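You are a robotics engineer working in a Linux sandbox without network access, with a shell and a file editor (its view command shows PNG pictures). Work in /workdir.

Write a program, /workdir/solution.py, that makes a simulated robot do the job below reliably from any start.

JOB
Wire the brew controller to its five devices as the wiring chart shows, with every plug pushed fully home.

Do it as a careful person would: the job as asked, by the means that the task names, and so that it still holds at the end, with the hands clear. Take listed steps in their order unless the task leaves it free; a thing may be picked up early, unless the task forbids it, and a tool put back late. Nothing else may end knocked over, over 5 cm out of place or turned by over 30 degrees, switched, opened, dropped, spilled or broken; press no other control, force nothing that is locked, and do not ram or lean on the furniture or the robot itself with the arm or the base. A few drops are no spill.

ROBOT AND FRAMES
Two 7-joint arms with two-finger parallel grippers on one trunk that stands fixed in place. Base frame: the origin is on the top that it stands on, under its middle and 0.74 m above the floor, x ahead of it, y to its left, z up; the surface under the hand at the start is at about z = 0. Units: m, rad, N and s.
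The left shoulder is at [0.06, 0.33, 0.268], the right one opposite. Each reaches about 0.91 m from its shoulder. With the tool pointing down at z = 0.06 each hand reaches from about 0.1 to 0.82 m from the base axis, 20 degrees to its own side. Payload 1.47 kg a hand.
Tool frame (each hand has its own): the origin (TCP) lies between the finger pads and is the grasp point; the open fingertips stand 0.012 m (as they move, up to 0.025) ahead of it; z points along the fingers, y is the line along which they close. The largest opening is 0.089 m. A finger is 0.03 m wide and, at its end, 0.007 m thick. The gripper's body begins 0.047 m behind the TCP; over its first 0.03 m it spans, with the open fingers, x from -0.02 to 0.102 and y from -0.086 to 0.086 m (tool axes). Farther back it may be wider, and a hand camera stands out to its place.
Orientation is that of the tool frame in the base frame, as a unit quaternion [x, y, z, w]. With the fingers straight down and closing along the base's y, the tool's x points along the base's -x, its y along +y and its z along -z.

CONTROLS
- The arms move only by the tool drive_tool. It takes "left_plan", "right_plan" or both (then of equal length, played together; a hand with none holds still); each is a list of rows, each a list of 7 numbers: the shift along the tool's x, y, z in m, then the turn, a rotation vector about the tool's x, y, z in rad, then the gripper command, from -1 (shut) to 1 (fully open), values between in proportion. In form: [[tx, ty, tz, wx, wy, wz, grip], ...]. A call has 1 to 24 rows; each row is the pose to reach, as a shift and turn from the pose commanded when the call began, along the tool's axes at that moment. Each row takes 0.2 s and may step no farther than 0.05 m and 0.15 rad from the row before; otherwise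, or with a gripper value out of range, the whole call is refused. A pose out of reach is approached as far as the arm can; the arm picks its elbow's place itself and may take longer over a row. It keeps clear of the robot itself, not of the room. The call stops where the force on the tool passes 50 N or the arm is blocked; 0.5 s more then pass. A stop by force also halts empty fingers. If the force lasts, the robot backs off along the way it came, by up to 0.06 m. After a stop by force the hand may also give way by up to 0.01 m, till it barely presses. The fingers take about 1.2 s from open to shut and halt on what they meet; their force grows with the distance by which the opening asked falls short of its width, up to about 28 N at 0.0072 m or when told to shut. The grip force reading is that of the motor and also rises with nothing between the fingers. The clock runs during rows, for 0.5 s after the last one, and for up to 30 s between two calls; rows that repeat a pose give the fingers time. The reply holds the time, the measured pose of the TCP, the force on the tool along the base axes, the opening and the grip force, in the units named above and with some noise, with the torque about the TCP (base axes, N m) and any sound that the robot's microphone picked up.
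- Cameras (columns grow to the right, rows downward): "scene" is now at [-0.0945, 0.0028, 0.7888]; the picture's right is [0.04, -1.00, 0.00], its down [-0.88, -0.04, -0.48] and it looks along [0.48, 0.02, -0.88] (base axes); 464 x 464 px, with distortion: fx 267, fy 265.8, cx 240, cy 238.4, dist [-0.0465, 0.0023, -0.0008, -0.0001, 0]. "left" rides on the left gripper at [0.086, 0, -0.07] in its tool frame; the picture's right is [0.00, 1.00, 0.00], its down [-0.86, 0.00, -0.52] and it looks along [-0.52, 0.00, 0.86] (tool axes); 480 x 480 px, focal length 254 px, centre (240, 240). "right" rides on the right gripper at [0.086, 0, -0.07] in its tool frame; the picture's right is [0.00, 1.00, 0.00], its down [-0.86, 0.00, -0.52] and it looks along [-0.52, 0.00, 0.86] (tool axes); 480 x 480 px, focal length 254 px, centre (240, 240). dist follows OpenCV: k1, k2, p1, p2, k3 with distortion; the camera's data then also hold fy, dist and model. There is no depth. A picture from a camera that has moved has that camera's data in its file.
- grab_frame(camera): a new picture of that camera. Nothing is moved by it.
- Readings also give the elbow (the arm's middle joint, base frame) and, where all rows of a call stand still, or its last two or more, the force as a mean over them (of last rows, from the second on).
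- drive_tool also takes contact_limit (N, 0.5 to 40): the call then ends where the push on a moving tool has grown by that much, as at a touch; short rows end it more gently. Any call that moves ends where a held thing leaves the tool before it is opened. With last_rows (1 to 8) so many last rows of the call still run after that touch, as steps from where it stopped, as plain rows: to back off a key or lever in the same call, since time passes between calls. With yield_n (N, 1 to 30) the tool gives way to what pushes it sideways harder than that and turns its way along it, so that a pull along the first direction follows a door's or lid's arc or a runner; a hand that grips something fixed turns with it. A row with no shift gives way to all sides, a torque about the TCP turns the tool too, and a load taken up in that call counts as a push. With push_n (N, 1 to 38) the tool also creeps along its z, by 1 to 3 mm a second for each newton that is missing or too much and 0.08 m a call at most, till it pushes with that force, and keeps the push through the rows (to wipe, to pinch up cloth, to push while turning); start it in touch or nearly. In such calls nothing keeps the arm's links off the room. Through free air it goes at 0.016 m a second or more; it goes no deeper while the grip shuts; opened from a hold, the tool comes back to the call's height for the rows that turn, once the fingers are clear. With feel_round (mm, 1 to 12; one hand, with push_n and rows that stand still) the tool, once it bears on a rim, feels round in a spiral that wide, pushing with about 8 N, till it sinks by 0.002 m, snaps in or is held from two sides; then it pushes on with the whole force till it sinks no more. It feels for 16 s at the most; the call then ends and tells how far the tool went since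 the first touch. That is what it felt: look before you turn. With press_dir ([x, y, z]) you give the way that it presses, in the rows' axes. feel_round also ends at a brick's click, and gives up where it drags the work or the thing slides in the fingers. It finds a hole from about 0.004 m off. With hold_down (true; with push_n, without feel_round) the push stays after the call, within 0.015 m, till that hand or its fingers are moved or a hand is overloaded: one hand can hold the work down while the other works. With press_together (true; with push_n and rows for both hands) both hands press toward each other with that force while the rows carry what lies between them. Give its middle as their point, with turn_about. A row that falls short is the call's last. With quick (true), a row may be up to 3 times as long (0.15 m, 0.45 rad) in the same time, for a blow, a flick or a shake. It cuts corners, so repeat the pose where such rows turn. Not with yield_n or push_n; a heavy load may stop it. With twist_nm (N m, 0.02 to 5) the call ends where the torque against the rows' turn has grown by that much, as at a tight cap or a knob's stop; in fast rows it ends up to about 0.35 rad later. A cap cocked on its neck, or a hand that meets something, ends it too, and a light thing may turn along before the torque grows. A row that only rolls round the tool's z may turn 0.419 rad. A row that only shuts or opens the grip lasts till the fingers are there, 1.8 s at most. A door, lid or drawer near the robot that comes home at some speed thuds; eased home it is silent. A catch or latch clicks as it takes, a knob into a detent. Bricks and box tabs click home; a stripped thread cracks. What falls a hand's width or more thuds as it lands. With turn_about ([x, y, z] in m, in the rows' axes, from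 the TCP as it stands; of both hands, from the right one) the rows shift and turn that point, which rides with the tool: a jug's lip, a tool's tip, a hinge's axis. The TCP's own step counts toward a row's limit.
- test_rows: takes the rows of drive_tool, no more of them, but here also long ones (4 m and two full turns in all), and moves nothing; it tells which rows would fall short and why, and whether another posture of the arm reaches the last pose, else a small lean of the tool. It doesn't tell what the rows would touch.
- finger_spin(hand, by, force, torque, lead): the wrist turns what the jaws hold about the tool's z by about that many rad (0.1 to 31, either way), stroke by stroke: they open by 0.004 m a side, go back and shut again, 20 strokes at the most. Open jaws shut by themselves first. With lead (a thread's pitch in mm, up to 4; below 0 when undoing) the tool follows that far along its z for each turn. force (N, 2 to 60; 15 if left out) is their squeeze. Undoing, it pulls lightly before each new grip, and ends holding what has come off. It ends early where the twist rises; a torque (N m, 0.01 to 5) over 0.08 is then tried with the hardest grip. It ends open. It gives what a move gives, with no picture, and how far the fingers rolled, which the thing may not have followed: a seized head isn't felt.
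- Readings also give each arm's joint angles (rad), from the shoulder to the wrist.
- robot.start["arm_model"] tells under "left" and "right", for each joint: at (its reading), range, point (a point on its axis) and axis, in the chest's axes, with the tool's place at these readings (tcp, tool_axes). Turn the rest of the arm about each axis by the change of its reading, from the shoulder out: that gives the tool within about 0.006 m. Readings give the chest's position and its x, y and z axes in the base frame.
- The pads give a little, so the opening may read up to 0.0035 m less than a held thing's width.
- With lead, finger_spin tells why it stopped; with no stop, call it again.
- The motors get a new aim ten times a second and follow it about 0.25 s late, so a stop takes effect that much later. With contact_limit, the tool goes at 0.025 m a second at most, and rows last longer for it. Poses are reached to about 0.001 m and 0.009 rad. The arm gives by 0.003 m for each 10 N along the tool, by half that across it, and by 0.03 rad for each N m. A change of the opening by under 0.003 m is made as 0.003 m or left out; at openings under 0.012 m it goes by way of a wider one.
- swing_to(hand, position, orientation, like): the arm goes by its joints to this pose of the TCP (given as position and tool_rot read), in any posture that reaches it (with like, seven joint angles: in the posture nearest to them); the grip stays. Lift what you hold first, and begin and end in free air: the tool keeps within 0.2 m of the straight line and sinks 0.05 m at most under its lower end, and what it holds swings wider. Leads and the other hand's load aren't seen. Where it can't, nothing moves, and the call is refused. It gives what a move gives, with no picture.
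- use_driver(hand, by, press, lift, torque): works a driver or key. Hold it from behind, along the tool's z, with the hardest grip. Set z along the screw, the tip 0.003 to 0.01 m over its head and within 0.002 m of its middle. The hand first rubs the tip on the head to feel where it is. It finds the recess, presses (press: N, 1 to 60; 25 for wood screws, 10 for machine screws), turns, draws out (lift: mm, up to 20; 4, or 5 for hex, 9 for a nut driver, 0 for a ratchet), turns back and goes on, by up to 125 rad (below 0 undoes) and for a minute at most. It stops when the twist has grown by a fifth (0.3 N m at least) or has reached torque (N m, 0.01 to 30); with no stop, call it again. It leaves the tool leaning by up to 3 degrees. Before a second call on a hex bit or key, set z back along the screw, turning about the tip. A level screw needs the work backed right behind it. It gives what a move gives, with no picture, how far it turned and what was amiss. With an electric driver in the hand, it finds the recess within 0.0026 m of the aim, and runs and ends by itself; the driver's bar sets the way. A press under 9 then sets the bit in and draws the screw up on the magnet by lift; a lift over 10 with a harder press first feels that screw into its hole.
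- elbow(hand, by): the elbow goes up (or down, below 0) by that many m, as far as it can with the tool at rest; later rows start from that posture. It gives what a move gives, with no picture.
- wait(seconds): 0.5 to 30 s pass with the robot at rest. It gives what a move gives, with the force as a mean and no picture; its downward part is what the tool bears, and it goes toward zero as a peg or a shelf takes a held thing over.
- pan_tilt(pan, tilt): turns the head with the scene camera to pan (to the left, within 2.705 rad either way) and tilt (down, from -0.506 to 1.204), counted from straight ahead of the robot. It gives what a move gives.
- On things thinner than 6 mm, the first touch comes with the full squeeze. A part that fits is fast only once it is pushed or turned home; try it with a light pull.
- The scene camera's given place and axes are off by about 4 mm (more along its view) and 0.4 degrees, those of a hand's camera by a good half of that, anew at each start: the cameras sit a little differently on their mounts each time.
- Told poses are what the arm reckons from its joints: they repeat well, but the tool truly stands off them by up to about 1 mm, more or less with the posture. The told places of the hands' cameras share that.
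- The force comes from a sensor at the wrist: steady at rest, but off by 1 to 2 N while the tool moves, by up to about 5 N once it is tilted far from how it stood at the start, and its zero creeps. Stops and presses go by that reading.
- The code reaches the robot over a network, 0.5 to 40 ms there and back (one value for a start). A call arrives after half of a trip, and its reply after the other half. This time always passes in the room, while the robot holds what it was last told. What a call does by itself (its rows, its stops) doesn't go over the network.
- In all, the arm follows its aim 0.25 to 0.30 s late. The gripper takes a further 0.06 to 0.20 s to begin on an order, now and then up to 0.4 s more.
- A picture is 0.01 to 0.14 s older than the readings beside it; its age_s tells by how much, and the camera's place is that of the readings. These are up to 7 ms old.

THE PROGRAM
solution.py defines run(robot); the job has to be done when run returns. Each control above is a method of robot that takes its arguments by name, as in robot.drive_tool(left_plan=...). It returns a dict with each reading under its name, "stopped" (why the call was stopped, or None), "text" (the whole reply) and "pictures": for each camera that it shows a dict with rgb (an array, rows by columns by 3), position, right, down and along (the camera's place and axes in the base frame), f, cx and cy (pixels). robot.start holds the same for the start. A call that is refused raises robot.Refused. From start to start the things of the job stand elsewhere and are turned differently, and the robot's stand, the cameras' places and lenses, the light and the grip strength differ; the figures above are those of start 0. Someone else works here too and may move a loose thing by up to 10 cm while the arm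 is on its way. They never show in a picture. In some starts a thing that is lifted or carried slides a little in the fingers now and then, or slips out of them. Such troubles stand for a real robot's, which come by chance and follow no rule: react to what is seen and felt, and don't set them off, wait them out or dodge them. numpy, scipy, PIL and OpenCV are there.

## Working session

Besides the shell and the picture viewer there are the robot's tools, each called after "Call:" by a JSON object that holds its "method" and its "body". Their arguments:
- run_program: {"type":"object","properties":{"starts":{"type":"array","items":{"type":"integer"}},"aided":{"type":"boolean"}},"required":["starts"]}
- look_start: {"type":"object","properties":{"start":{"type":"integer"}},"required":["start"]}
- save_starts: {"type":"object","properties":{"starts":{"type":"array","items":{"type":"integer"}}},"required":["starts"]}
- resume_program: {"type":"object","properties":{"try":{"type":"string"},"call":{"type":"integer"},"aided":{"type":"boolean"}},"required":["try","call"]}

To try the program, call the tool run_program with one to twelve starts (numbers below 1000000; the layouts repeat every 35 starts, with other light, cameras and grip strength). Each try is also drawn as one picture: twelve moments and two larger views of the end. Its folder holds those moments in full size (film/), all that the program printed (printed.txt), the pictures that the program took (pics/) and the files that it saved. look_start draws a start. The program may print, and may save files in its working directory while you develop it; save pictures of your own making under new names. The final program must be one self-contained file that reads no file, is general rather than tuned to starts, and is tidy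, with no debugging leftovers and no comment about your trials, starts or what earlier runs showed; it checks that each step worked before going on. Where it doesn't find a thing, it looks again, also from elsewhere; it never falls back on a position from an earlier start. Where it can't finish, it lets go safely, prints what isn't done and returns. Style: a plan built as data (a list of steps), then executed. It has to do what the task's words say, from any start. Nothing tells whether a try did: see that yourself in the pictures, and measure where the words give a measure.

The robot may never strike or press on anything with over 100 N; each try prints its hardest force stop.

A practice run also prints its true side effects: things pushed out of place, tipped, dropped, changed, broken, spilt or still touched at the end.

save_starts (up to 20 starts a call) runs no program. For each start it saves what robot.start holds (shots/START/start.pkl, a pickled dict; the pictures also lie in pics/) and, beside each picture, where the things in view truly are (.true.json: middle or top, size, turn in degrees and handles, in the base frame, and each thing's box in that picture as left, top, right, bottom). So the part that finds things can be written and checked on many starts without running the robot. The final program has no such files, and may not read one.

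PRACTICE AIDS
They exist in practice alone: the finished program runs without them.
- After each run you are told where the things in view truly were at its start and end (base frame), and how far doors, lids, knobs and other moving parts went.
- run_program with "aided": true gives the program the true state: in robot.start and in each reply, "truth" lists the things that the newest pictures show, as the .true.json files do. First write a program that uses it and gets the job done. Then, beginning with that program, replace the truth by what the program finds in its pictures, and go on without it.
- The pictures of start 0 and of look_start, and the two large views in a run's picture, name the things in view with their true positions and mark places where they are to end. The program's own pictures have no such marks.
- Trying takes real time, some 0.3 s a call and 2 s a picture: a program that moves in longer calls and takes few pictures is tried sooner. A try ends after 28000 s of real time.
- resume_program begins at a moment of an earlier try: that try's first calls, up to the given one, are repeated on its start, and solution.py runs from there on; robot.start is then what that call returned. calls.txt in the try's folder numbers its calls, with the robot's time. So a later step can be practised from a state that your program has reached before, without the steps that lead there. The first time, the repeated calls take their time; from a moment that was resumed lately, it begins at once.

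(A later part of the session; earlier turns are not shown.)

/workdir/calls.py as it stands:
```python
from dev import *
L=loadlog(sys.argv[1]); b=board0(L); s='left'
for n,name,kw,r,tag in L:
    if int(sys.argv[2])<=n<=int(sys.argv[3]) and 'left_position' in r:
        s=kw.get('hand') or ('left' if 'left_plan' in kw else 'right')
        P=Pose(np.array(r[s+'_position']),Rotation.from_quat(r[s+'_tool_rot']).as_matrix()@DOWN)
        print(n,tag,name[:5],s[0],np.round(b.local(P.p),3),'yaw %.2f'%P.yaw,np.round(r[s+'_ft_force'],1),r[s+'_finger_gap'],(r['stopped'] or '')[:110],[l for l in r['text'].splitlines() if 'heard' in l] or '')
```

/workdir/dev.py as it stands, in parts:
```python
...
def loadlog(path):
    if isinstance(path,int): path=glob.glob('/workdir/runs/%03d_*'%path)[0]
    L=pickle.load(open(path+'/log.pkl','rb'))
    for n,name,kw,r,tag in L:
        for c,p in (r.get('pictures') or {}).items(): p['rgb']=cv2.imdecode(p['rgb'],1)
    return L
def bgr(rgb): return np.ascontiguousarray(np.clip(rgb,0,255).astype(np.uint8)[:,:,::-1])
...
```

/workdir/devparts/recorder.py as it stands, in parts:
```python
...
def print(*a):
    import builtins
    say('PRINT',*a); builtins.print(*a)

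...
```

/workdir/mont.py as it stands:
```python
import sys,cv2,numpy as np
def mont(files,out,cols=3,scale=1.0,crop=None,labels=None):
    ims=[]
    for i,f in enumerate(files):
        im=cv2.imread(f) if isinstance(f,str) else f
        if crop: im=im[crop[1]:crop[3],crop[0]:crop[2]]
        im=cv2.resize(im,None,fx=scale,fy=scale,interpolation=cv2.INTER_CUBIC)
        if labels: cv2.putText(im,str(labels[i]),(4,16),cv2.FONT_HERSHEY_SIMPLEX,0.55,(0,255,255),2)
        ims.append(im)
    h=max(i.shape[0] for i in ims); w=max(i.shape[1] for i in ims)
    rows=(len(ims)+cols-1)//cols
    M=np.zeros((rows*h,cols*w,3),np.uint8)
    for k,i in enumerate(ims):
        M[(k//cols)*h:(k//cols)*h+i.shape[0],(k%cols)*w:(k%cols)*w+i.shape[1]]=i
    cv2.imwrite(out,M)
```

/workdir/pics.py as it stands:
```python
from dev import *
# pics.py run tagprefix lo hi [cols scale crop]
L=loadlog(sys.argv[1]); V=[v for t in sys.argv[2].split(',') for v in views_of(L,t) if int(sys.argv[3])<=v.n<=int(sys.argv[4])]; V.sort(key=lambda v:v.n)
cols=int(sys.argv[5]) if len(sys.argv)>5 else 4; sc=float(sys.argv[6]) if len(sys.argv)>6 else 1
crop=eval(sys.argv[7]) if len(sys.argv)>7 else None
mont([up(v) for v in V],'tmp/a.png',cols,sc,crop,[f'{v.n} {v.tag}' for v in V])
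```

Call:
{"method": "run_program", "body": {"starts": [0,1,2,3], "aided": true}}

```text
start 0: the program ran to its end; ended at 912 s after 548 calls; force stops 0; side effects: none; picture: runs/017_start0/film.png
truly, at the start (base frame, m): red lead middle [0.263, 0.216, 0.003]; red plug middle [0.388, 0.271, 0.007], turned -79.0 degrees; red plug middle [0.391, 0.205, 0.007], turned -80.0 degrees; black lead middle [0.279, 0.141, 0.004]; black plug middle [0.403, 0.142, 0.007], turned -105.0 degrees; black plug middle [0.404, 0.079, 0.007], turned -105.0 degrees; blue lead middle [0.296, 0.038, 0.003]; blue plug middle [0.431, 0.027, 0.007], turned -109.0 degrees; blue plug middle [0.409, -0.037, 0.007], turned -109.0 degrees; white lead middle [0.261, -0.125, 0.003]; white plug middle [0.391, -0.095, 0.007], turned -92.0 degrees; white plug middle [0.388, -0.163, 0.007], turned -92.0 degrees; yellow lead middle [0.175, -0.219, 0.003]; yellow plug middle [0.309, -0.208, 0.007], turned -100.0 degrees; yellow plug middle [0.298, -0.275, 0.007], turned -100.0 degrees; airlock bell middle [0.395, 0.385, 0.019], turned -90.0 degrees
truly, at the end (base frame, m): red lead middle [0.362, 0.183, 0.025]; red plug middle [0.452, 0.178, 0.042], turned -90.0 degrees; red plug middle [0.451, 0.075, 0.042], turned -93.0 degrees; black lead middle [0.352, 0.155, 0.023]; black plug middle [0.452, 0.29, 0.042], turned -90.0 degrees; black plug middle [0.452, 0.037, 0.042], turned -90.0 degrees; blue lead middle [0.32, -0.192, 0.016]; blue plug middle [0.403, -0.025, 0.007], turned -47.0 degrees; blue plug middle [0.454, -0.302, 0.042], turned -90.0 degrees; white lead middle [0.328, -0.122, 0.016]; white plug middle [0.451, -0.074, 0.041], turned -89.0 degrees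; white plug middle [0.451, -0.152, 0.042], turned -90.0 degrees; yellow lead middle [0.295, -0.262, 0.011]; yellow plug middle [0.332, -0.154, 0.007], turned -57.0 degrees; yellow plug middle [0.454, -0.232, 0.042], turned -90.0 degrees; airlock bell middle [0.395, 0.385, 0.019], turned -90.0 degrees
Trying anew: stopped in row 2 (left hand): the force on the tool changed by as much as was asked; the commanded pose now lies on the row's line, as far along as the tool got
Traceback (most recent call last):
  File "solution.py", line 1339, in run
    try: fn(R)
         ~~^^^
  File "solution.py", line 1295, in run
    if step and bench.carry_out(step):
                ~~~~~~~~~~~~~~~^^^^^^
  File "solution.py", line 1271, in carry_out
    self.insert(arm, step, front)
    ~~~~~~~~~~~^^^^^^^^^^^^^^^^^^
  File "solution.py", line 1223, in insert
    if mouth.local(arm.pose.at(tip.p))[0] < 0.002 or not self.push(arm, mouth, tip, zero):
                                                         ~~~~~~~~~^^^^^^^^^^^^^^^^^^^^^^^
  File "solution.py", line 1241, in push
    arm.drive([mouth @ placed(*aim, 0, tilt) @ pivot.inverse()])
    ~~~~~~~~~^^^^^^^^^^^^^^^^^^^^^^^^^^^^^^^^^^^^^^^^^^^^^^^^^^^
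  File "solution.py", line 909, in drive
    return self.take(self.robot.drive_tool(**{f"{self.side}_plan": rows}, **options))
                     ~~~~~~~~~~~~~~~~~~~~~^^^^^^^^^^^^^^^^^^^^^^^^^^^^^^^^^^^^^^^^^^
  File "solution.py", line 1319, in call
    try: r=f(**kw)
           ~^^^^^^
Refused: row 1 steps farther than a row can; nothing moved

start 1: the program ran to its end; ended at 1170 s after 674 calls; force stops 0; side effects: none; picture: runs/017_start1/film.png
truly, at the start (base frame, m): red lead middle [0.321, 0.371, 0.003]; red plug middle [0.453, 0.389, 0.007], turned -97.0 degrees; red plug middle [0.445, 0.321, 0.007], turned -97.0 degrees; black lead middle [0.348, 0.117, 0.004]; black plug middle [0.444, 0.212, 0.007], turned -62.0 degrees; black plug middle [0.475, 0.151, 0.007], turned -61.0 degrees; blue lead middle [0.335, 0.083, 0.005]; blue plug middle [0.472, 0.075, 0.007], turned -109.0 degrees; blue plug middle [0.447, 0.013, 0.007], turned -103.0 degrees; white lead middle [0.277, -0.03, 0.003]; white plug middle [0.41, -0.032, 0.007], turned -106.0 degrees; white plug middle [0.391, -0.098, 0.007], turned -106.0 degrees; yellow lead middle [0.235, -0.116, 0.003]; yellow plug middle [0.366, -0.146, 0.007], turned -117.0 degrees; yellow plug middle [0.335, -0.207, 0.007], turned -117.0 degrees; airlock bell middle [0.355, 0.435, 0.019], turned -90.0 degrees
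truly, at the end (base frame, m): red lead middle [0.376, 0.173, 0.02]; red plug middle [0.502, 0.228, 0.042], turned -90.0 degrees; red plug middle [0.501, 0.124, 0.042], turned -90.0 degrees; black lead middle [0.404, 0.184, 0.02]; black plug middle [0.502, 0.34, 0.042], turned -89.0 degrees; black plug middle [0.501, 0.087, 0.041], turned -89.0 degrees; blue lead middle [0.431, -0.072, 0.025]; blue plug middle [0.504, 0.013, 0.042], turned -90.0 degrees; blue plug middle [0.504, -0.252, 0.042], turned -91.0 degrees; white lead middle [0.379, -0.051, 0.015]; white plug middle [0.501, -0.024, 0.042], turned -90.0 degrees; white plug middle [0.501, -0.102, 0.042], turned -90.0 degrees; yellow lead middle [0.387, -0.065, 0.022]; yellow plug middle [0.504, 0.05, 0.042], turned -90.0 degrees; yellow plug middle [0.504, -0.182, 0.042], turned -90.0 degrees; airlock bell middle [0.355, 0.435, 0.019], turned -90.0 degrees
Trying anew: the plug doesn't go home

start 2: the program ran to its end; ended at 1743 s after 980 calls; force stops 0; side effects: none; picture: runs/017_start2/film.png
truly, at the start (base frame, m): red lead middle [0.215, 0.213, 0.003]; red plug middle [0.347, 0.226, 0.007], turned -99.0 degrees; red plug middle [0.336, 0.159, 0.007], turned -99.0 degrees; black lead middle [0.229, -0.066, 0.004]; black plug middle [0.336, 0.019, 0.007], turned -63.0 degrees; black plug middle [0.355, -0.045, 0.007], turned -69.0 degrees; blue lead middle [0.346, 0.0, 0.003]; blue plug middle [0.472, 0.049, 0.007], turned -83.0 degrees; blue plug middle [0.48, -0.019, 0.007], turned -84.0 degrees; white lead middle [0.303, -0.126, 0.004]; white plug middle [0.425, -0.156, 0.007], turned -126.0 degrees; white plug middle [0.403, -0.221, 0.007], turned -119.0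 degrees; yellow lead middle [0.339, -0.182, 0.003]; yellow plug middle [0.467, -0.225, 0.007], turned -123.0 degrees; yellow plug middle [0.43, -0.282, 0.007], turned -123.0 degrees; airlock bell middle [0.355, 0.335, 0.019], turned -90.0 degrees
truly, at the end (base frame, m): red lead middle [0.377, 0.083, 0.018]; red plug middle [0.502, 0.128, 0.042], turned -90.0 degrees; red plug middle [0.502, 0.024, 0.042], turned -90.0 degrees; black lead middle [0.389, 0.113, 0.022]; black plug middle [0.501, 0.24, 0.041], turned -90.0 degrees; black plug middle [0.502, -0.013, 0.042], turned -90.0 degrees; blue lead middle [0.425, -0.227, 0.03]; blue plug middle [0.504, -0.087, 0.042], turned -90.0 degrees; blue plug middle [0.504, -0.352, 0.042], turned -90.0 degrees; white lead middle [0.379, -0.15, 0.013]; white plug middle [0.501, -0.124, 0.041], turned -90.0 degrees; white plug middle [0.501, -0.202, 0.042], turned -91.0 degrees; yellow lead middle [0.415, -0.154, 0.031]; yellow plug middle [0.504, -0.05, 0.042], turned 91.0 degrees; yellow plug middle [0.504, -0.282, 0.042], turned -90.0 degrees; stick thermometer middle [0.455, 0.55, 0.067], turned -90.0 degrees
Trying anew: there is no clear way for the arm
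Trying anew: the plug doesn't go home
Trying anew: stopped in row 2 (left hand): the force on the tool changed by as much as was asked; the commanded pose now lies on the row's line, as far along as the tool got
Trying anew: the fingers don't hold the lead as they should
Trying anew: the fingers don't hold the lead as they should

start 3: the program ran to its end; ended at 1057 s after 661 calls; force stops 0; side effects: none; picture: runs/017_start3/film.png
truly, at the start (base frame, m): red lead middle [0.297, 0.262, 0.005]; red plug middle [0.387, 0.359, 0.007], turned -53.0 degrees; red plug middle [0.421, 0.306, 0.007], turned -57.0 degrees; black lead middle [0.303, 0.259, 0.004]; black plug middle [0.443, 0.252, 0.007], turned -106.0 degrees; black plug middle [0.408, 0.189, 0.007], turned -105.0 degrees; blue lead middle [0.27, 0.131, 0.003]; blue plug middle [0.405, 0.146, 0.007], turned -98.0 degrees; blue plug middle [0.395, 0.078, 0.007], turned -98.0 degrees; white lead middle [0.202, 0.007, 0.003]; white plug middle [0.324, 0.061, 0.007], turned -81.0 degrees; white plug middle [0.334, -0.007, 0.007], turned -81.0 degrees; yellow lead middle [0.241, -0.284, 0.003]; yellow plug middle [0.333, -0.184, 0.007], turned -57.0 degrees; yellow plug middle [0.369, -0.241, 0.007], turned -57.0 degrees; airlock bell middle [0.395, 0.435, 0.019], turned -90.0 degrees
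truly, at the end (base frame, m): red lead middle [0.327, 0.171, 0.019]; red plug middle [0.452, 0.228, 0.042], turned -90.0 degrees; red plug middle [0.452, 0.124, 0.042], turned -90.0 degrees; black lead middle [0.34, 0.211, 0.022]; black plug middle [0.451, 0.34, 0.041], turned -89.0 degrees; black plug middle [0.452, 0.087, 0.042], turned -90.0 degrees; blue lead middle [0.377, -0.119, 0.032]; blue plug middle [0.454, 0.013, 0.042], turned -90.0 degrees; blue plug middle [0.454, -0.252, 0.042], turned -90.0 degrees; white lead middle [0.327, -0.073, 0.017]; white plug middle [0.451, -0.024, 0.042], turned -90.0 degrees; white plug middle [0.451, -0.102, 0.041], turned -90.0 degrees; yellow lead middle [0.338, -0.068, 0.019]; yellow plug middle [0.454, 0.05, 0.042], turned -90.0 degrees; yellow plug middle [0.454, -0.182, 0.042], turned -90.0 degrees; airlock bell middle [0.395, 0.435, 0.019], turned -90.0 degrees
Trying anew: it found no way there; nothing moved
Trying anew: the fingers can't get down round the lead
```

```bash
cd /workdir && python brief.py 17 | cut -c1-420
```

```text
##### 017_start0
board 0.727 [0.4638, -0.0006, -0.0] -0.0014 15 |   .
95 blue pH [-0.0457, -0.0417] -0.34 | right cost 0.55 mess 0.00 grip -0.020     to None  touch [4.6, 1.0, -0.6] felt [9.9, 0.5, -0.5] pushed [15.3, 0.6, 0.1] [-0.1, 0.4, -0.0] [-28.9, -0.4, 1.7] ['heard: snap']
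212 blue cpH [-0.0108, 0.0489] 1.09 | left cost 5.90 mess 0.55 cord 0.134     to [-0.182, -0.094]  stopped in row 2 (left hand): the force on the tool changed by as much as was asked; the commanded pose now lies on the row's line, as far along as the tool got
300 blue cpH [-0.0138, 0.0327] 0.91 | left cost 2.46 mess 0.00 cord 0.054     to [-0.114, -0.056]  
381 red cHEAT [-0.0564, 0.2097] 0.35 | left cost 0.14 mess 0.00 grip -0.020     to None  touch [0.8, 0.5, 0.4] felt [5.5, 0.6, 0.0] pushed [9.8, 0.7, 0.2] [0.2, 0.4, -0.0] [-27.7, -0.7, 2.8] ['heard: snap']
485 black BATTERY [-0.0051, 0.1397] 0.64 | left cost 3.31 mess 0.16 cord 0.062     to [-0.132, 0.128]  
517 black BATTERY [-0.0318, 0.1515] 0.27 | left cost 0.59 mess 0.00 grip -0.026     to None  Traceback (most recent call last): File "solution.py", line 1339, in run try: fn(R) ~~^^^ File "solution.py", line 1295, in run if step and bench.carry_out(step): ~~~~~~~~~~~~~~~^^^^^^ File "solution.py", line 1271, in carry_out self.insert(arm, step, front) ~~~~~~~~~~~^^^^^^^^^^^^^^^^^^ File "solution.py", line 1223, in inse
Refused: row 1 steps farther than a row can; nothing moved |   .
 |   .
plain 5
##### 017_start1
board 0.6993 [0.5146, 0.0502, -0.0001] 0.0011 15 |   .
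293 red HEATER [-0.0513, 0.3447] 0.8 | left cost 2.30 mess 0.00 cord 0.030     to [-0.135, 0.295]  
432 blue pH [-0.045, -0.0556] -0.22 | right cost 1.47 mess 0.01 grip -0.020 tight    to None  
483 white FAN [-0.0761, -0.1873] -0.42 | right cost 0.96 mess 0.01 grip -0.042     to None  touch [2.1, -0.5, -0.4] felt [3.4, 0.5, -1.6] pushed [4.2, 0.0, -3.2] [-0.1, 0.1, -0.1] [-39.0, -2.1, 6.0] the plug doesn't go home
seat ('red', 0.0005, 0.8418) ('red', -0.0015, 0.853) ('bla', -0.0015, 0.7851) ('bla', 0.0005, 0.4145) ('yel', -0.0005, 0.7226) ('yel', -0.0025, 0.7701) ('blu', -0.0005, 0.8534) ('blu', 0.0005, 0.8671) ('whi', -0.0005, 0.9369) ('whi', -0.0015, 0.8515) |   .
plain 9
##### 017_start2
board 0.6923 [0.515, -0.0503, 0.0001] 0.0002 15 |   .
309 blue pH [-0.0228, 0.032] 0.11 |  | n0 there is no clear way for the arm
326 blue pH [-0.0241, 0.0318] 0.11 unseen ['cPOWER'] | right cost 1.04 mess 0.00 grip -0.020     to None  
569 yellow cTEMP [-0.035, -0.1824] -0.71 | right cost 3.11 mess 0.00 cord 0.078     to [-0.203, -0.26]  
612 yellow cTEMP [-0.0687, -0.2728] 0.06 | right cost 1.17 mess 0.00 grip -0.039    pitch -0.51 to None  seen yellow 0.74 tilt 66 err [-0.7, -0.9, -0.5] 110 touch [-0.4, -0.1, -0.5] felt [10.0, -5.1, 2.2] pushed [27.1, -4.8, -1.4] [-0.5, -12.8, -0.1] [-13.3, -0.1, -3.6] the plug doesn't go home
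685 yellow cTEMP [-0.0147, 0.0035] 0.77 | right cost 3.14 mess 0.00 cord 0.070     to [-0.122, -0.11]  
725 black BATTERY [-0.1677, 0.0755] 0.47 | left cost 1.20 mess 0.06 grip -0.032     to None  stopped in row 2 (left hand): the force on the tool changed by as much as was asked; the commanded pose now lies on the row's line, as far along as the tool got
763 black BATTERY [-0.1574, 0.0829] 0.75 | left cost 0.99 mess 0.02 grip -0.032     to None  
820 yellow cTEMP [-0.0595, -0.194] -0.67 | right cost 1.00 mess 0.13 grip -0.027 tight   pitch -0.79 to None  seen yellow 0.67 tilt 54 err [-2.0, -0.4, -1.2] -157 gap 0 the fingers don't hold the lead as they should
861 yellow cTEMP [-0.0441, -0.1756] -0.33 | right cost 1.16 mess 0.06 grip -0.033 tight (0.0, -0.012, 0.013)  pitch -0.46 to None  seen yellow 0.66 tilt 65 err [0.9, -0.2, -1.2] -124 gap 0 the fingers don't hold the lead as they should
909 yellow cTEMP [-0.0418, -0.1579] -0.06 | right cost 2.43 mess 0.20 grip -0.033  (0.0, -0.034, 0.013)  pitch -0.46 to None  seen yellow 0.63 tilt 68 err [0.0, -1.4, -0.5] -178
seat ('red', 0.0005, 0.8239) ('red', -0.0015, 0.8274) ('bla', 0.0015, 0.5444) ('bla', -0.0015, 0.5655) ('yel', -0.0035, 0.6781) ('yel', -0.0005, 0.7466) ('blu', -0.0005, 0.8698) ('blu', -0.0005, 0.8708) ('whi', -0.0005, 0.9208) ('whi', -0.0015, 0.8212) |   .
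plain 7
##### 017_start3
board 0.7335 [0.4643, 0.0499, -0.0] 0.0006 15 |   .
92 yellow cTEMP [-0.1222, -0.2289] 0.58 | left cost 1.71 mess 0.00 grip -0.020     to None | n1 it found no way there; nothing moved
346 blue pH [-0.0587, 0.0336] 0.8 | right cost 1.20 mess 0.00 grip -0.032  (0.0, 0.012, 0.013)   to None  
459 black BATTERY [-0.0106, 0.1984] -0.27 | left cost 0.63 mess 0.00 grip -0.026     to None  
565 red HEATER [-0.0646, 0.3276] 0.91 | left cost 1.41 mess 0.01 grip -0.043  (0.0, 0.012, 0.013)   to None  the fingers can't get down round the lead
607 red HEATER [-0.0653, 0.3238] 0.97 | left cost 1.14 mess 0.01 grip -0.032  (0.02, 0.0, 0.013)   to None  
seat ('red', 0.0005, 0.8481) ('red', 0.0005, 0.8566) ('bla', 0.0015, 0.5726) ('bla', 0.0005, 0.5575) ('yel', 0.0015, 0.6864) ('yel', -0.0035, 0.7129) ('blu', 0.0015, 0.8493) ('blu', -0.0005, 0.8887) ('whi', 0.0015, 0.93) ('whi', -0.0005, 0.8337) |   .
plain 7
```

```bash
cd /workdir && grep -n -A9 '^== 517' runs/017_start0/dev.txt | cut -c1-200; python calls.py runs/017_start0 530 560 | cut -c1-170; python pics.py runs/017_start0 side,close,ready 485 560 4 0.9
```

```text
81:== 517 black BATTERY [-0.0318, 0.1515] 0.27 unseen []
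82-  choose 525 left cost 0.64 mess 0.00 grip -0.026     to None
83-  seen black 0.81 tilt 86 err [-0.2, -0.8, -0.5] 0
84-  choose 529 left cost 0.59 mess 0.00 grip -0.026     to None
85-  gap 0.0133 [-0.0002, -0.0007, 0.0005]
86-   touch [2.1, 0.4, -0.0] [0.2, 0.1, 0.1] [2.6, -0.5, -2.2] 
87-   felt [10.1, 0.5, -5.3] [1.4, 8.7, 0.2] [-4.0, -0.2, 0.2] ['heard: snap']
88-PRINT Traceback (most recent call last):
89-  File "solution.py", line 1339, in run
90-    try: fn(R)
530 take drive l [-0.059  0.144  0.11 ] yaw 0.24 [-0.5  0.5  0.1] 0.0241  
531 take drive l [-0.058  0.144  0.11 ] yaw 0.25 [-0.4  0.4  0. ] 0.0241  
532 take drive l [-0.058  0.144  0.11 ] yaw 0.25 [-0.5  0.2 -0.1] 0.0241  
533 take drive l [-0.058  0.144  0.028] yaw 0.25 [-0.4  0.3  0.2] 0.0241  
534 take drive l [-0.058  0.144  0.028] yaw 0.25 [-0.4  0.2  0.3] 0.0133  
535 take drive l [-0.081  0.139  0.029] yaw 0.25 [-0.1  0.5 -0.1] 0.0133  
536 take drive l [-0.084  0.138  0.09 ] yaw 0.25 [-0.2  0.6 -0.2] 0.0129  
537 carry drive l [-0.063  0.29   0.094] yaw 0.00 [-0.6 -0.2 -0.4] 0.0129  
538 carry drive l [-0.048  0.291  0.063] yaw 0.00 [-0.5 -0.1 -0.2] 0.0129  
539 carry drive l [-0.049  0.29   0.063] yaw -0.01 [-0.5  0.1 -0.1] 0.0129  
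540 carry drive l [-0.048  0.29   0.064] yaw 0.00 [-0.4 -0.1  0. ] 0.0129  
541 carry drive l [-0.048  0.29   0.063] yaw -0.01 [-0.4 -0.2 -0.1] 0.0129  
542 carry drive l [-0.049  0.291  0.064] yaw -0.01 [-0.5 -0.1 -0.1] 0.0129  
544 push drive l [-0.037  0.291  0.063] yaw -0.00 [ 2.1 -0.6 -2.3] 0.0129 stopped in row 7 (left hand): the force on the tool changed by as much as was asked; the command
545 push drive l [-0.025  0.29   0.063] yaw 0.00 [-4.5 -0.3  0.1] 0.0129 stopped in row 3 (left hand): it sank and bears again, or is held from two sides; the commanded p
546 letgo drive l [-0.025  0.29   0.064] yaw 0.00 [-0.4  0.3 -0.1] 0.022  
547 letgo drive l [-0.026  0.29   0.27 ] yaw 0.00 [-0.2  0.4  0. ] 0.022  
```

View /workdir/tmp/a.png

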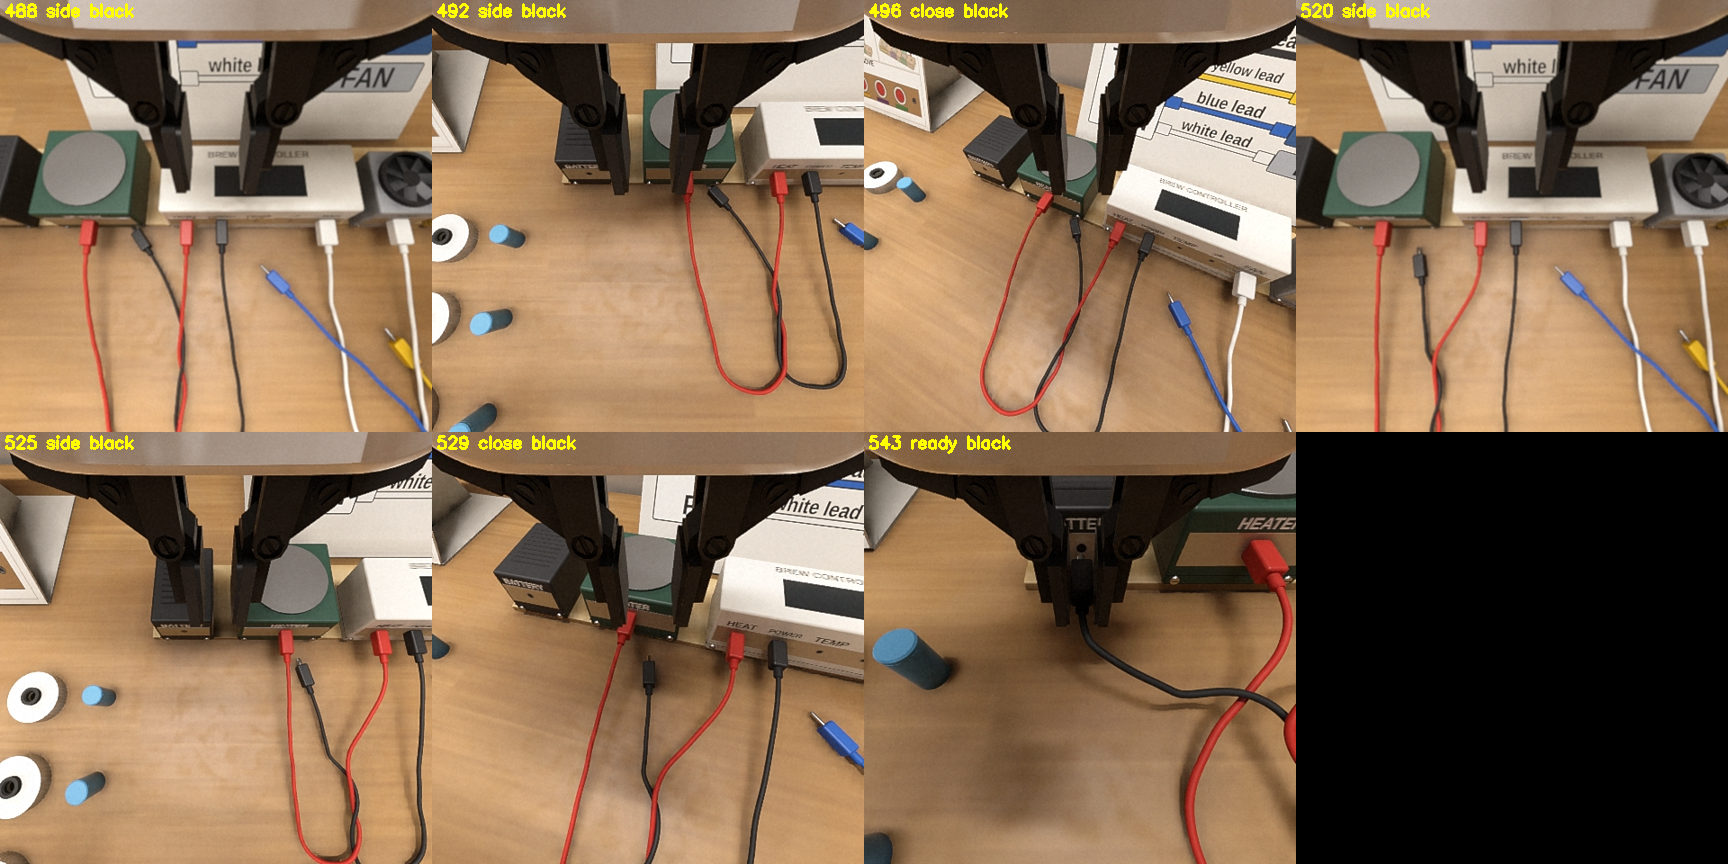

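```bash
cd /workdir && python - <<'E'
from dev import *
L=loadlog('runs/017_start0')
for n,name,kw,r,tag in L:
    if n in(544,545) and 'text' in r: print(n,[l for l in r['text'].splitlines() if not l.startswith(('right','head','chest'))])
E
grep -h ' felt' runs/01[67]*/dev.txt | awk '{print}' | cut -c1-90 | sort -k5 | awk 'NR%3==0' | head -30; python calls.py runs/017_start2 632 662 | cut -c1-120; python pics.py runs/017_start2 close,ready 569 950 4 0.9 '(60,60,420,400)' 2>&1 | tail -1
```

```text
544 ['clock: 892.6', 'left_position: [0.4292, 0.2897, 0.0634]', 'left_tool_rot: [0.0, 1.0, 0.002, -0.002]', 'left_ft_force: [2.1, -0.6, -2.3]', 'left_torque: [-0.06, -0.05, -0.01]', 'left_finger_gap: 0.0129', 'left_gripper_force: 28.1', 'left_joint angles: [1.649, -0.241, -1.583, 2.578, -0.435, 0.609, -2.71]', 'left_elbow: [0.1179, 0.3961, 0.552]', "left joints allow a turn about the tool's z of: [0.873, -5.934]", "stopped in row 7 (left hand): the force on the tool changed by as much as was asked; the commanded pose now lies on the row's line, as far along as the tool got"]
545 ['clock: 901.6', 'left_position: [0.4409, 0.2892, 0.0634]', 'left_tool_rot: [-0.001, 0.997, 0.012, -0.077]', 'left_ft_force: [-4.5, -0.3, 0.1]', 'left_mean force: [-8.51, 0.16, 0.63]', 'left_torque: [-0.05, 0.01, 0.01]', 'left_finger_gap: 0.0129', 'left_gripper_force: 27.9', 'left_joint angles: [2.005, -0.354, -1.899, 2.395, -0.463, 0.848, -2.681]', 'left_elbow: [0.1551, 0.4159, 0.537]', "left joints allow a turn about the tool's z of: [0.698, -5.934]", 'the left tool went since the first touch: [0.0096, -0.0004, 0.0001]', 'heard: snap', 'stopped in row 3 (left hand): it sank and bears again, or is held from two sides; the commanded pose is now the measured one']
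   felt [5.4, 0.2, -0.8] [-0.1, 1.6, -0.0] [-0.8, -0.4, -0.9] 
   felt [10.6, 0.3, 0.3] [-0.2, 1.1, -0.3] [-1.1, -0.2, 0.8] 
   felt [8.0, 0.1, 0.9] [-0.5, 1.6, -0.6] [-1.1, -0.6, -0.1] 
   felt [8.0, -0.4, -1.9] [-0.5, 3.1, -0.3] [-1.0, 0.5, -1.0] 
   felt [6.4, 0.5, 0.4] [-0.8, 1.2, 0.3] [-0.7, 0.1, 0.4] 
   felt [10.0, -5.1, 2.2] [-1.0, 0.4, -0.3] [-7.6, 0.8, 0.4] 
   felt [9.9, 0.3, -0.1] [-2.3, 3.1, 0.0] [-1.0, 0.3, -0.5] ['heard: snap']
   felt [8.6, 1.3, 0.5] [-3.2, 2.6, 1.2] [-7.5, -2.2, -10.4] 
   felt [11.5, -0.1, -0.2] [0.1, 3.4, -0.1] [0.1, -0.5, 0.6] 
   felt [9.9, 1.0, 0.5] [0.3, 1.0, -0.5] [-0.8, -0.4, 0.3] 
   felt [5.7, 0.3, 0.4] [0.5, 1.1, 0.9] [-0.7, 0.1, 0.3] 
   felt [6.6, 0.0, 0.1] [0.6, 1.3, -0.1] [-10.1, -5.8, 3.0] 
   felt [13.6, -0.0, -0.2] [0.7, 1.9, 0.4] [-0.4, 0.4, 0.3] ['heard: snap']
   felt [8.7, 0.8, 0.2] [0.8, 1.8, -0.4] [-0.5, 0.1, 0.3] 
   felt [9.0, 0.7, 0.6] [1.0, 0.1, -0.4] [0.4, -0.2, 0.8] ['heard: snap']
   felt [8.8, 0.8, -0.2] [1.1, 1.7, -0.9] [-0.7, -0.3, 0.1] 
   felt [5.4, 0.1, 0.3] [1.4, 2.4, 0.9] [-0.7, 0.1, 0.7] 
   felt [9.3, 1.0, -0.2] [1.7, 1.1, -1.0] [-0.4, -0.2, 0.2] 
   felt [6.7, 0.3, -0.2] [3.0, 2.3, -0.2] [-10.8, -2.7, 2.3] 
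   felt [6.3, -0.3, 1.3] [4.5, 3.0, -0.2] [-7.5, -0.9, -0.7] 
632 side yellow swing r [-0.095 -0.272  0.18 ] yaw -0.00 [-0.7 -0.2 -0.5] 0.0144  
633 side yellow drive r [-0.096 -0.271  0.15 ] yaw -0.00 [-1.  -0.2 -0.4] 0.0244  
634 side yellow drive r [-0.096 -0.271  0.15 ] yaw -0.00 [-1.3 -0.3 -0.5] 0.0244  
636 take drive r [-0.094 -0.271  0.11 ] yaw -0.01 [-1.4  0.1 -0.3] 0.0244  
637 take drive r [-0.094 -0.271  0.11 ] yaw -0.01 [-1.7  0.  -0.4] 0.0244  
638 take drive r [-0.095 -0.271  0.043] yaw -0.01 [-1.4 -0.1 -0.4] 0.0244  
639 take drive r [-0.095 -0.271  0.043] yaw -0.01 [-1.3  0.  -0.3] 0.0136  
640 take drive r [-0.12  -0.271  0.045] yaw -0.01 [-1.6  0.1 -0.5] 0.0136  
641 take drive r [-0.12  -0.271  0.09 ] yaw -0.01 [-1.8  0.1 -0.7] 0.0136  
642 carry drive r [-0.08   0.001  0.091] yaw 0.00 [ 0.3 -1.  -0.5] 0.0136  
643 carry drive r [-0.066  0.002  0.062] yaw -0.00 [ 0.5 -0.7 -0.4] 0.0136  
644 carry drive r [-0.066  0.002  0.061] yaw -0.00 [ 0.3 -0.7 -0.6] 0.0136  
645 carry drive r [-0.066  0.001  0.062] yaw -0.00 [ 0.5 -0.7 -0.4] 0.0136  
646 carry drive r [-0.067  0.002  0.061] yaw 0.01 [ 0.6 -0.7 -0.7] 0.0136  
647 carry drive r [-0.065  0.001  0.062] yaw -0.00 [ 0.7 -0.5 -0.7] 0.0136  
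649 push drive r [-0.057  0.001  0.062] yaw -0.00 [ 0.  -0.5 -0.5] 0.0136 stopped in row 6 (right hand): the force on th
650 push drive r [-0.047 -0.003  0.064] yaw -0.00 [-6.9  0.3 -0.3] 0.0132  
651 push drive r [-0.045 -0.003  0.061] yaw 0.01 [-6.5  1.  -1. ] 0.0132  
652 push drive r [-0.044 -0.003  0.059] yaw -0.00 [-7.2 -0.2 -2. ] 0.0132  
653 push drive r [-0.043 -0.003  0.057] yaw -0.00 [-6.9 -0.7 -1.5] 0.0128  
654 push drive r [-0.042 -0.003  0.054] yaw 0.00 [-6.9  0.8 -1.3] 0.0128  
655 push drive r [-0.04  -0.003  0.053] yaw -0.00 [-6.5 -0.2 -1.3] 0.0128  
656 push drive r [-0.038 -0.003  0.051] yaw 0.00 [-6.3 -0.1 -2.4] 0.0128  
657 push drive r [-0.038 -0.003  0.051] yaw -0.00 [-9.8 -1.7 -0.3] 0.0128  
658 push drive r [-0.038 -0.003  0.05 ] yaw -0.00 [-11.2  -1.7  -1. ] 0.0128  
659 push drive r [-0.036 -0.003  0.049] yaw 0.00 [-11.4   0.   -1.8] 0.0128  
660 push drive r [-0.034 -0.003  0.048] yaw 0.00 [-11.4  -0.3  -2.3] 0.0128  
661 push drive r [-0.033 -0.003  0.048] yaw -0.00 [-12.6  -0.6  -4.3] 0.0128  
662 push drive r [-0.033 -0.003  0.048] yaw -0.00 [-7.7 -0.7 -2.5] 0.0128  
```

View /workdir/tmp/a.png

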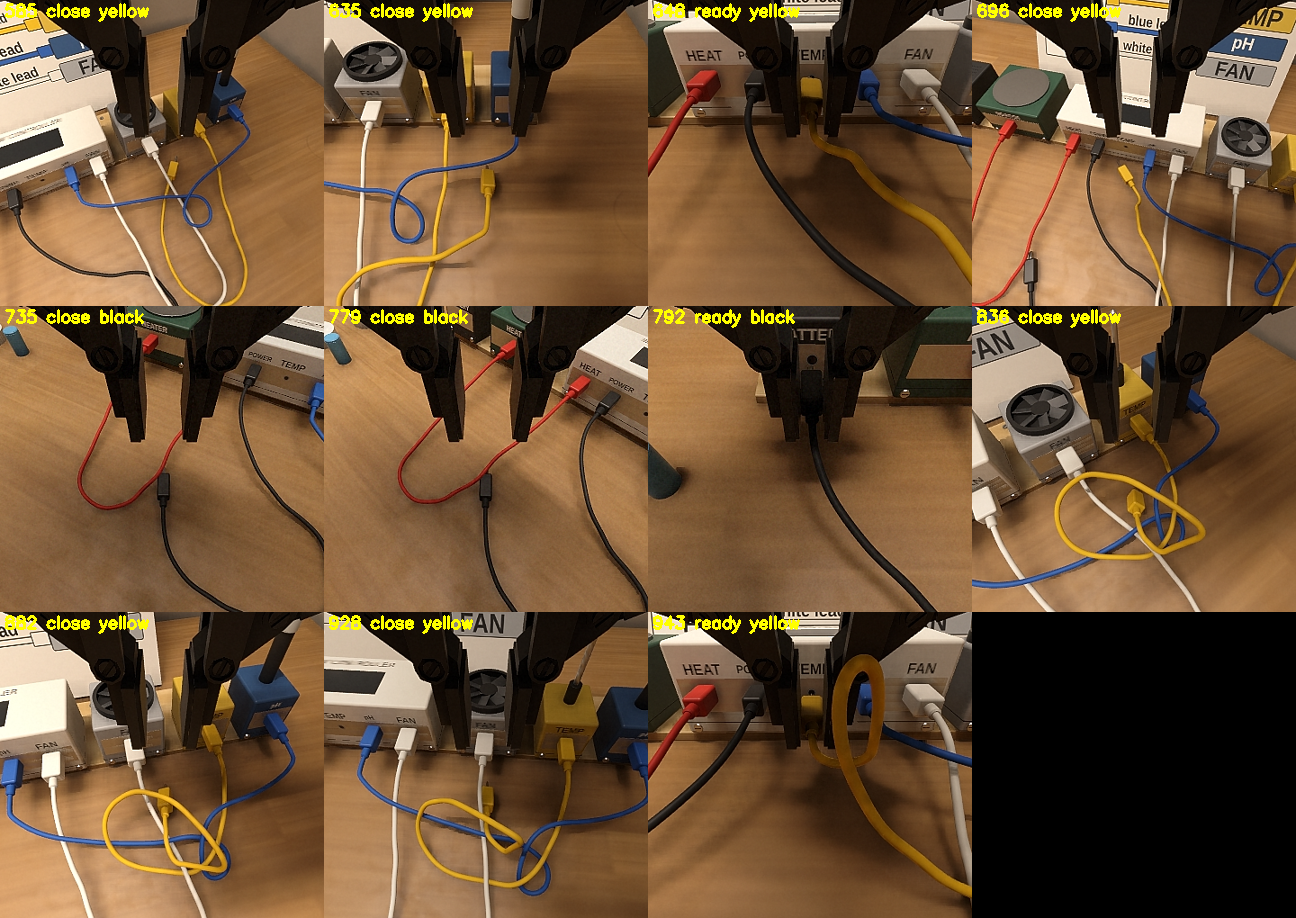

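```bash
cd /workdir && python calls.py runs/017_start2 736 750 | cut -c1-130; python calls.py runs/017_start0 222 240 | cut -c1-130; python calls.py runs/017_start3 576 586 | cut -c1-130;  python calls.py runs/017_start1 500 530 | grep push | cut -c1-130; python - <<'E'
from dev import *
L=loadlog('runs/017_start3')
for n,name,kw,r,tag in L:
    if 'refused' in r: print(n,name,kw,r)
E
python calls.py runs/017_start3 96 108 | cut -c1-100
```

```text
736 take drive l [-0.2    0.061  0.11 ] yaw 0.47 [-0.1  0.5  0.8] 0.024  
737 take drive l [-0.198  0.061  0.11 ] yaw 0.47 [0.1 0.6 0.5] 0.024  
738 take drive l [-0.199  0.061  0.11 ] yaw 0.47 [0.  0.6 0.5] 0.024  
739 take drive l [-0.198  0.061  0.028] yaw 0.48 [-0.1  0.7  0.5] 0.024  
740 take drive l [-0.198  0.061  0.028] yaw 0.48 [-0.1  0.7  0.3] 0.0072  
741 take drive l [-0.222  0.049  0.031] yaw 0.48 [-0.2  0.7  0.1] 0.0072  
742 take drive l [-0.221  0.05   0.09 ] yaw 0.48 [-0.2  0.9  0. ] 0.0072  
743 carry drive l [-0.067  0.291  0.092] yaw -0.00 [-0.1  0.7  0.4] 0.0072  
744 carry drive l [-0.058  0.291  0.067] yaw -0.00 [-3.2  0.4  0.5] 0.0072 stopped in row 2 (left hand): the force on the tool cha
745 carry drive l [-0.062  0.291  0.091] yaw -0.00 [-0.2  0.6  0.1] 0.0072  
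746 lay drive l [-0.205  0.026  0.09 ] yaw 0.47 [0.  0.9 0.1] 0.0072  
747 lay drive l [-0.204  0.026  0.03 ] yaw 0.48 [-0.1  0.9  0.4] 0.0072  
748 letgo drive l [-0.204  0.026  0.03 ] yaw 0.48 [0.  0.9 0.4] 0.022  
749 letgo drive l [-0.203  0.027  0.27 ] yaw 0.48 [-0.2  0.7  0.4] 0.022  
750 survey swing l [-0.033  0.251  0.24 ] yaw -0.00 [-0.1  0.5  0.8] 0.022  
223 take drive l [-0.097 -0.08   0.11 ] yaw 0.75 [-0.3  0.3  0. ] 0.0157  
224 take drive l [-0.097 -0.08   0.11 ] yaw 0.75 [-0.3  0.4  0.1] 0.0157  
225 take drive l [-0.096 -0.081  0.029] yaw 0.75 [0.3 0.2 1.6] 0.0157 stopped in row 11 (left hand): the force on the tool changed
226 take drive l [-0.097 -0.081  0.03 ] yaw 0.75 [0.7 0.  1.2] 0.0157  
227 take drive l [-0.096 -0.081  0.03 ] yaw 0.74 [ 1.3 -0.1  1.5] 0.0049  
228 take drive l [-0.099 -0.086  0.032] yaw 0.74 [2.6 0.3 1.6] 0.0049 stopped in row 2 (left hand): the force on the tool changed 
229 letgo drive l [-0.1   -0.086  0.031] yaw 0.74 [-0.4  0.   0. ] 0.0136  
230 letgo drive l [-0.1   -0.087  0.271] yaw 0.74 [-0.5  0.1  0. ] 0.0136  
231 survey swing l [-0.026  0.087  0.276] yaw 0.38 [-0.3  0.1  0. ] 0.0136  
232 survey swing l [-0.032  0.25   0.24 ] yaw -0.00 [-0.3  0.   0.1] 0.0136  
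233 survey drive l [-0.032  0.25   0.24 ] yaw -0.00 [-0.1  0.2  0.1] 0.0136  
235 survey swing l [-0.031 -0.     0.24 ] yaw -0.01 [-0.2  0.2  0.1] 0.0136  
236 survey drive l [-0.032  0.     0.241] yaw -0.00 [-0.2  0.1  0. ] 0.0136  
238 survey swing l [0.004 0.223 0.33 ] yaw 0.39 [-0.3  0.2  0.1] 0.0136  
239 survey swing l [-0.079  0.4    0.391] yaw 0.80 [-0.6  0.2 -0.1] 0.0136  
240 survey swing r [-0.03 -0.25  0.24] yaw -0.00 [-0.1  0.1  0.3] 0.0259  
576 side red swing l [-0.107  0.006  0.335] yaw -0.97 [ 1.3 -0.1 -0.8] 0.0221  
577 side red swing l [-0.045  0.177  0.26 ] yaw -0.48 [ 1.1 -0.2 -1. ] 0.0221  
578 side red swing l [-0.082  0.347  0.19 ] yaw 0.00 [ 1.3  0.1 -0.7] 0.0221  
579 side red drive l [-0.081  0.346  0.19 ] yaw 0.00 [ 1.3  0.1 -0.8] 0.0221  
581 side red swing l [-0.084  0.339  0.196] yaw -1.32 [ 1.2  0.1 -0.7] 0.0221  
582 side red swing l [-0.086  0.329  0.197] yaw -2.68 [ 1.3  0.1 -0.7] 0.0221  
583 side red swing l [-0.088  0.313  0.192] yaw 2.27 [ 1.2  0.  -0.7] 0.0221  
584 side red swing l [-0.093  0.293  0.18 ] yaw 0.91 [ 1.3  0.2 -0.7] 0.0221  
585 side red drive l [-0.093  0.291  0.149] yaw 0.91 [ 1.  -0.1 -1. ] 0.018  
586 side red drive l [-0.093  0.291  0.15 ] yaw 0.92 [ 1.  -0.1 -0.9] 0.018  
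515 push drive r [-0.048 -0.154  0.063] yaw -0.00 [-0.6  0.5 -0.3] 0.0071 stopped in row 7 (right hand): the force on the tool cha
516 push drive r [-0.047 -0.153  0.062] yaw 0.01 [-7.3  0.   0. ] 0.0068  
517 push drive r [-0.047 -0.153  0.061] yaw -0.00 [-10.3   0.4   0.4] 0.0068  
518 push drive r [-0.047 -0.153  0.061] yaw 0.00 [-14.3  -1.    2.1] 0.0068  
519 push drive r [-0.046 -0.153  0.061] yaw 0.00 [-18.9  -2.6   4.6] 0.0068  
520 push drive r [-0.046 -0.153  0.061] yaw 0.00 [-22.4  -2.6   4.7] 0.0068  
521 push drive r [-0.046 -0.153  0.06 ] yaw 0.01 [-23.8  -1.8   4.2] 0.0068  
522 push drive r [-0.046 -0.153  0.061] yaw -0.00 [-26.8  -2.2   4.4] 0.0068  
523 push drive r [-0.046 -0.153  0.06 ] yaw 0.00 [-31.1  -2.4   5.9] 0.0068  
524 push drive r [-0.046 -0.153  0.06 ] yaw 0.00 [-34.1  -1.9   5.4] 0.0068  
525 push drive r [-0.046 -0.153  0.06 ] yaw 0.00 [-37.7  -2.9   6.1] 0.0068  
526 push drive r [-0.046 -0.153  0.06 ] yaw 0.00 [-39.3  -2.2   6.1] 0.0068  
527 push drive r [-0.046 -0.153  0.061] yaw 0.00 [-21.5   3.   -3.2] 0.0068  
528 push drive r [-0.046 -0.154  0.061] yaw -0.00 [-14.8   2.2  -4.2] 0.0068  
529 push drive r [-0.046 -0.153  0.061] yaw -0.00 [-9.1  2.8 -5. ] 0.0068  
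530 push drive r [-0.047 -0.153  0.062] yaw -0.01 [-6.2  2.2 -4.3] 0.0068  
109 swing_to {'hand': 'left', 'position': [0.32406134631371447, -0.1903834510871757, 0.17998265729253166], 'like': [0.9674047369634673, 0.424438922943021, 0.1616181698266259, 1.62449280015586, -0.07447542537381446, 1.0986242900197238, -1.4187382144594114], 'orientation': [-0.2831494160489354, 0.9590758094077233, 3.223265824935745e-08, 2.5684617715243446e-07]} {'refused': 'it found no way there; nothing moved'}
96 side yellow swing l [-0.005  0.11   0.309] yaw 0.38 [ 0.1  0.  -0.3] 0.0888  
97 side yellow swing l [-0.078  0.348  0.391] yaw 0.81 [ 0.1  0.  -0.2] 0.0888  
98 side yellow swing r [-0.071 -0.32   0.366] yaw -1.63 [-0.5  0.2  0. ] 0.0259  
99 side yellow swing r [-0.068 -0.311  0.334] yaw -2.78 [-0.5  0.3  0.1] 0.0259  
100 side yellow swing r [-0.064 -0.309  0.292] yaw 2.36 [-0.1  0.4 -0.2] 0.0259  
101 side yellow swing r [-0.062 -0.315  0.243] yaw 1.18 [-0.2  1.1  0.1] 0.0259  
102 side yellow swing r [-0.067 -0.328  0.19 ] yaw 0.00 [-0.2  1.1  0.2] 0.0259  
103 side yellow drive r [-0.066 -0.328  0.191] yaw 0.00 [-0.3  0.9  0.1] 0.0259  
105 side yellow swing r [-0.062 -0.316  0.242] yaw 1.18 [ 0.6  0.6 -0.4] 0.0259  
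106 side yellow swing r [-0.063 -0.311  0.289] yaw 2.36 [-0.4  0.5 -0.5] 0.0259  
107 side yellow swing r [-0.066 -0.312  0.33 ] yaw -2.78 [-0.2  0.4 -0.3] 0.0259  
108 side yellow swing r [-0.07  -0.32   0.364] yaw -1.63 [-0.2  0.4 -0.3] 0.0259  
```

```bash
cd /workdir && ls runs/012_start2/pics | head -30; python - <<'E'
from dev import *
L=loadlog('runs/012_start2'); ims=[];lab=[]
for n,name,kw,r,tag in L:
    for c,p in (r.get('pictures') or {}).items():
        if name=='grab_frame' and c!='scene': ims.append(bgr(p['rgb'])); lab.append(f'{n} {c}')
print(len(ims)); mont(ims[:6],'tmp/a.png',3,1.0,labels=lab[:6])
E
```

```text
000_left.json
000_left.png
000_right.json
000_right.png
000_scene.json
000_scene.png
013_left.json
013_left.png
016_left.json
016_left.png
030_left.json
030_left.png
033_left.json
033_left.png
4
```

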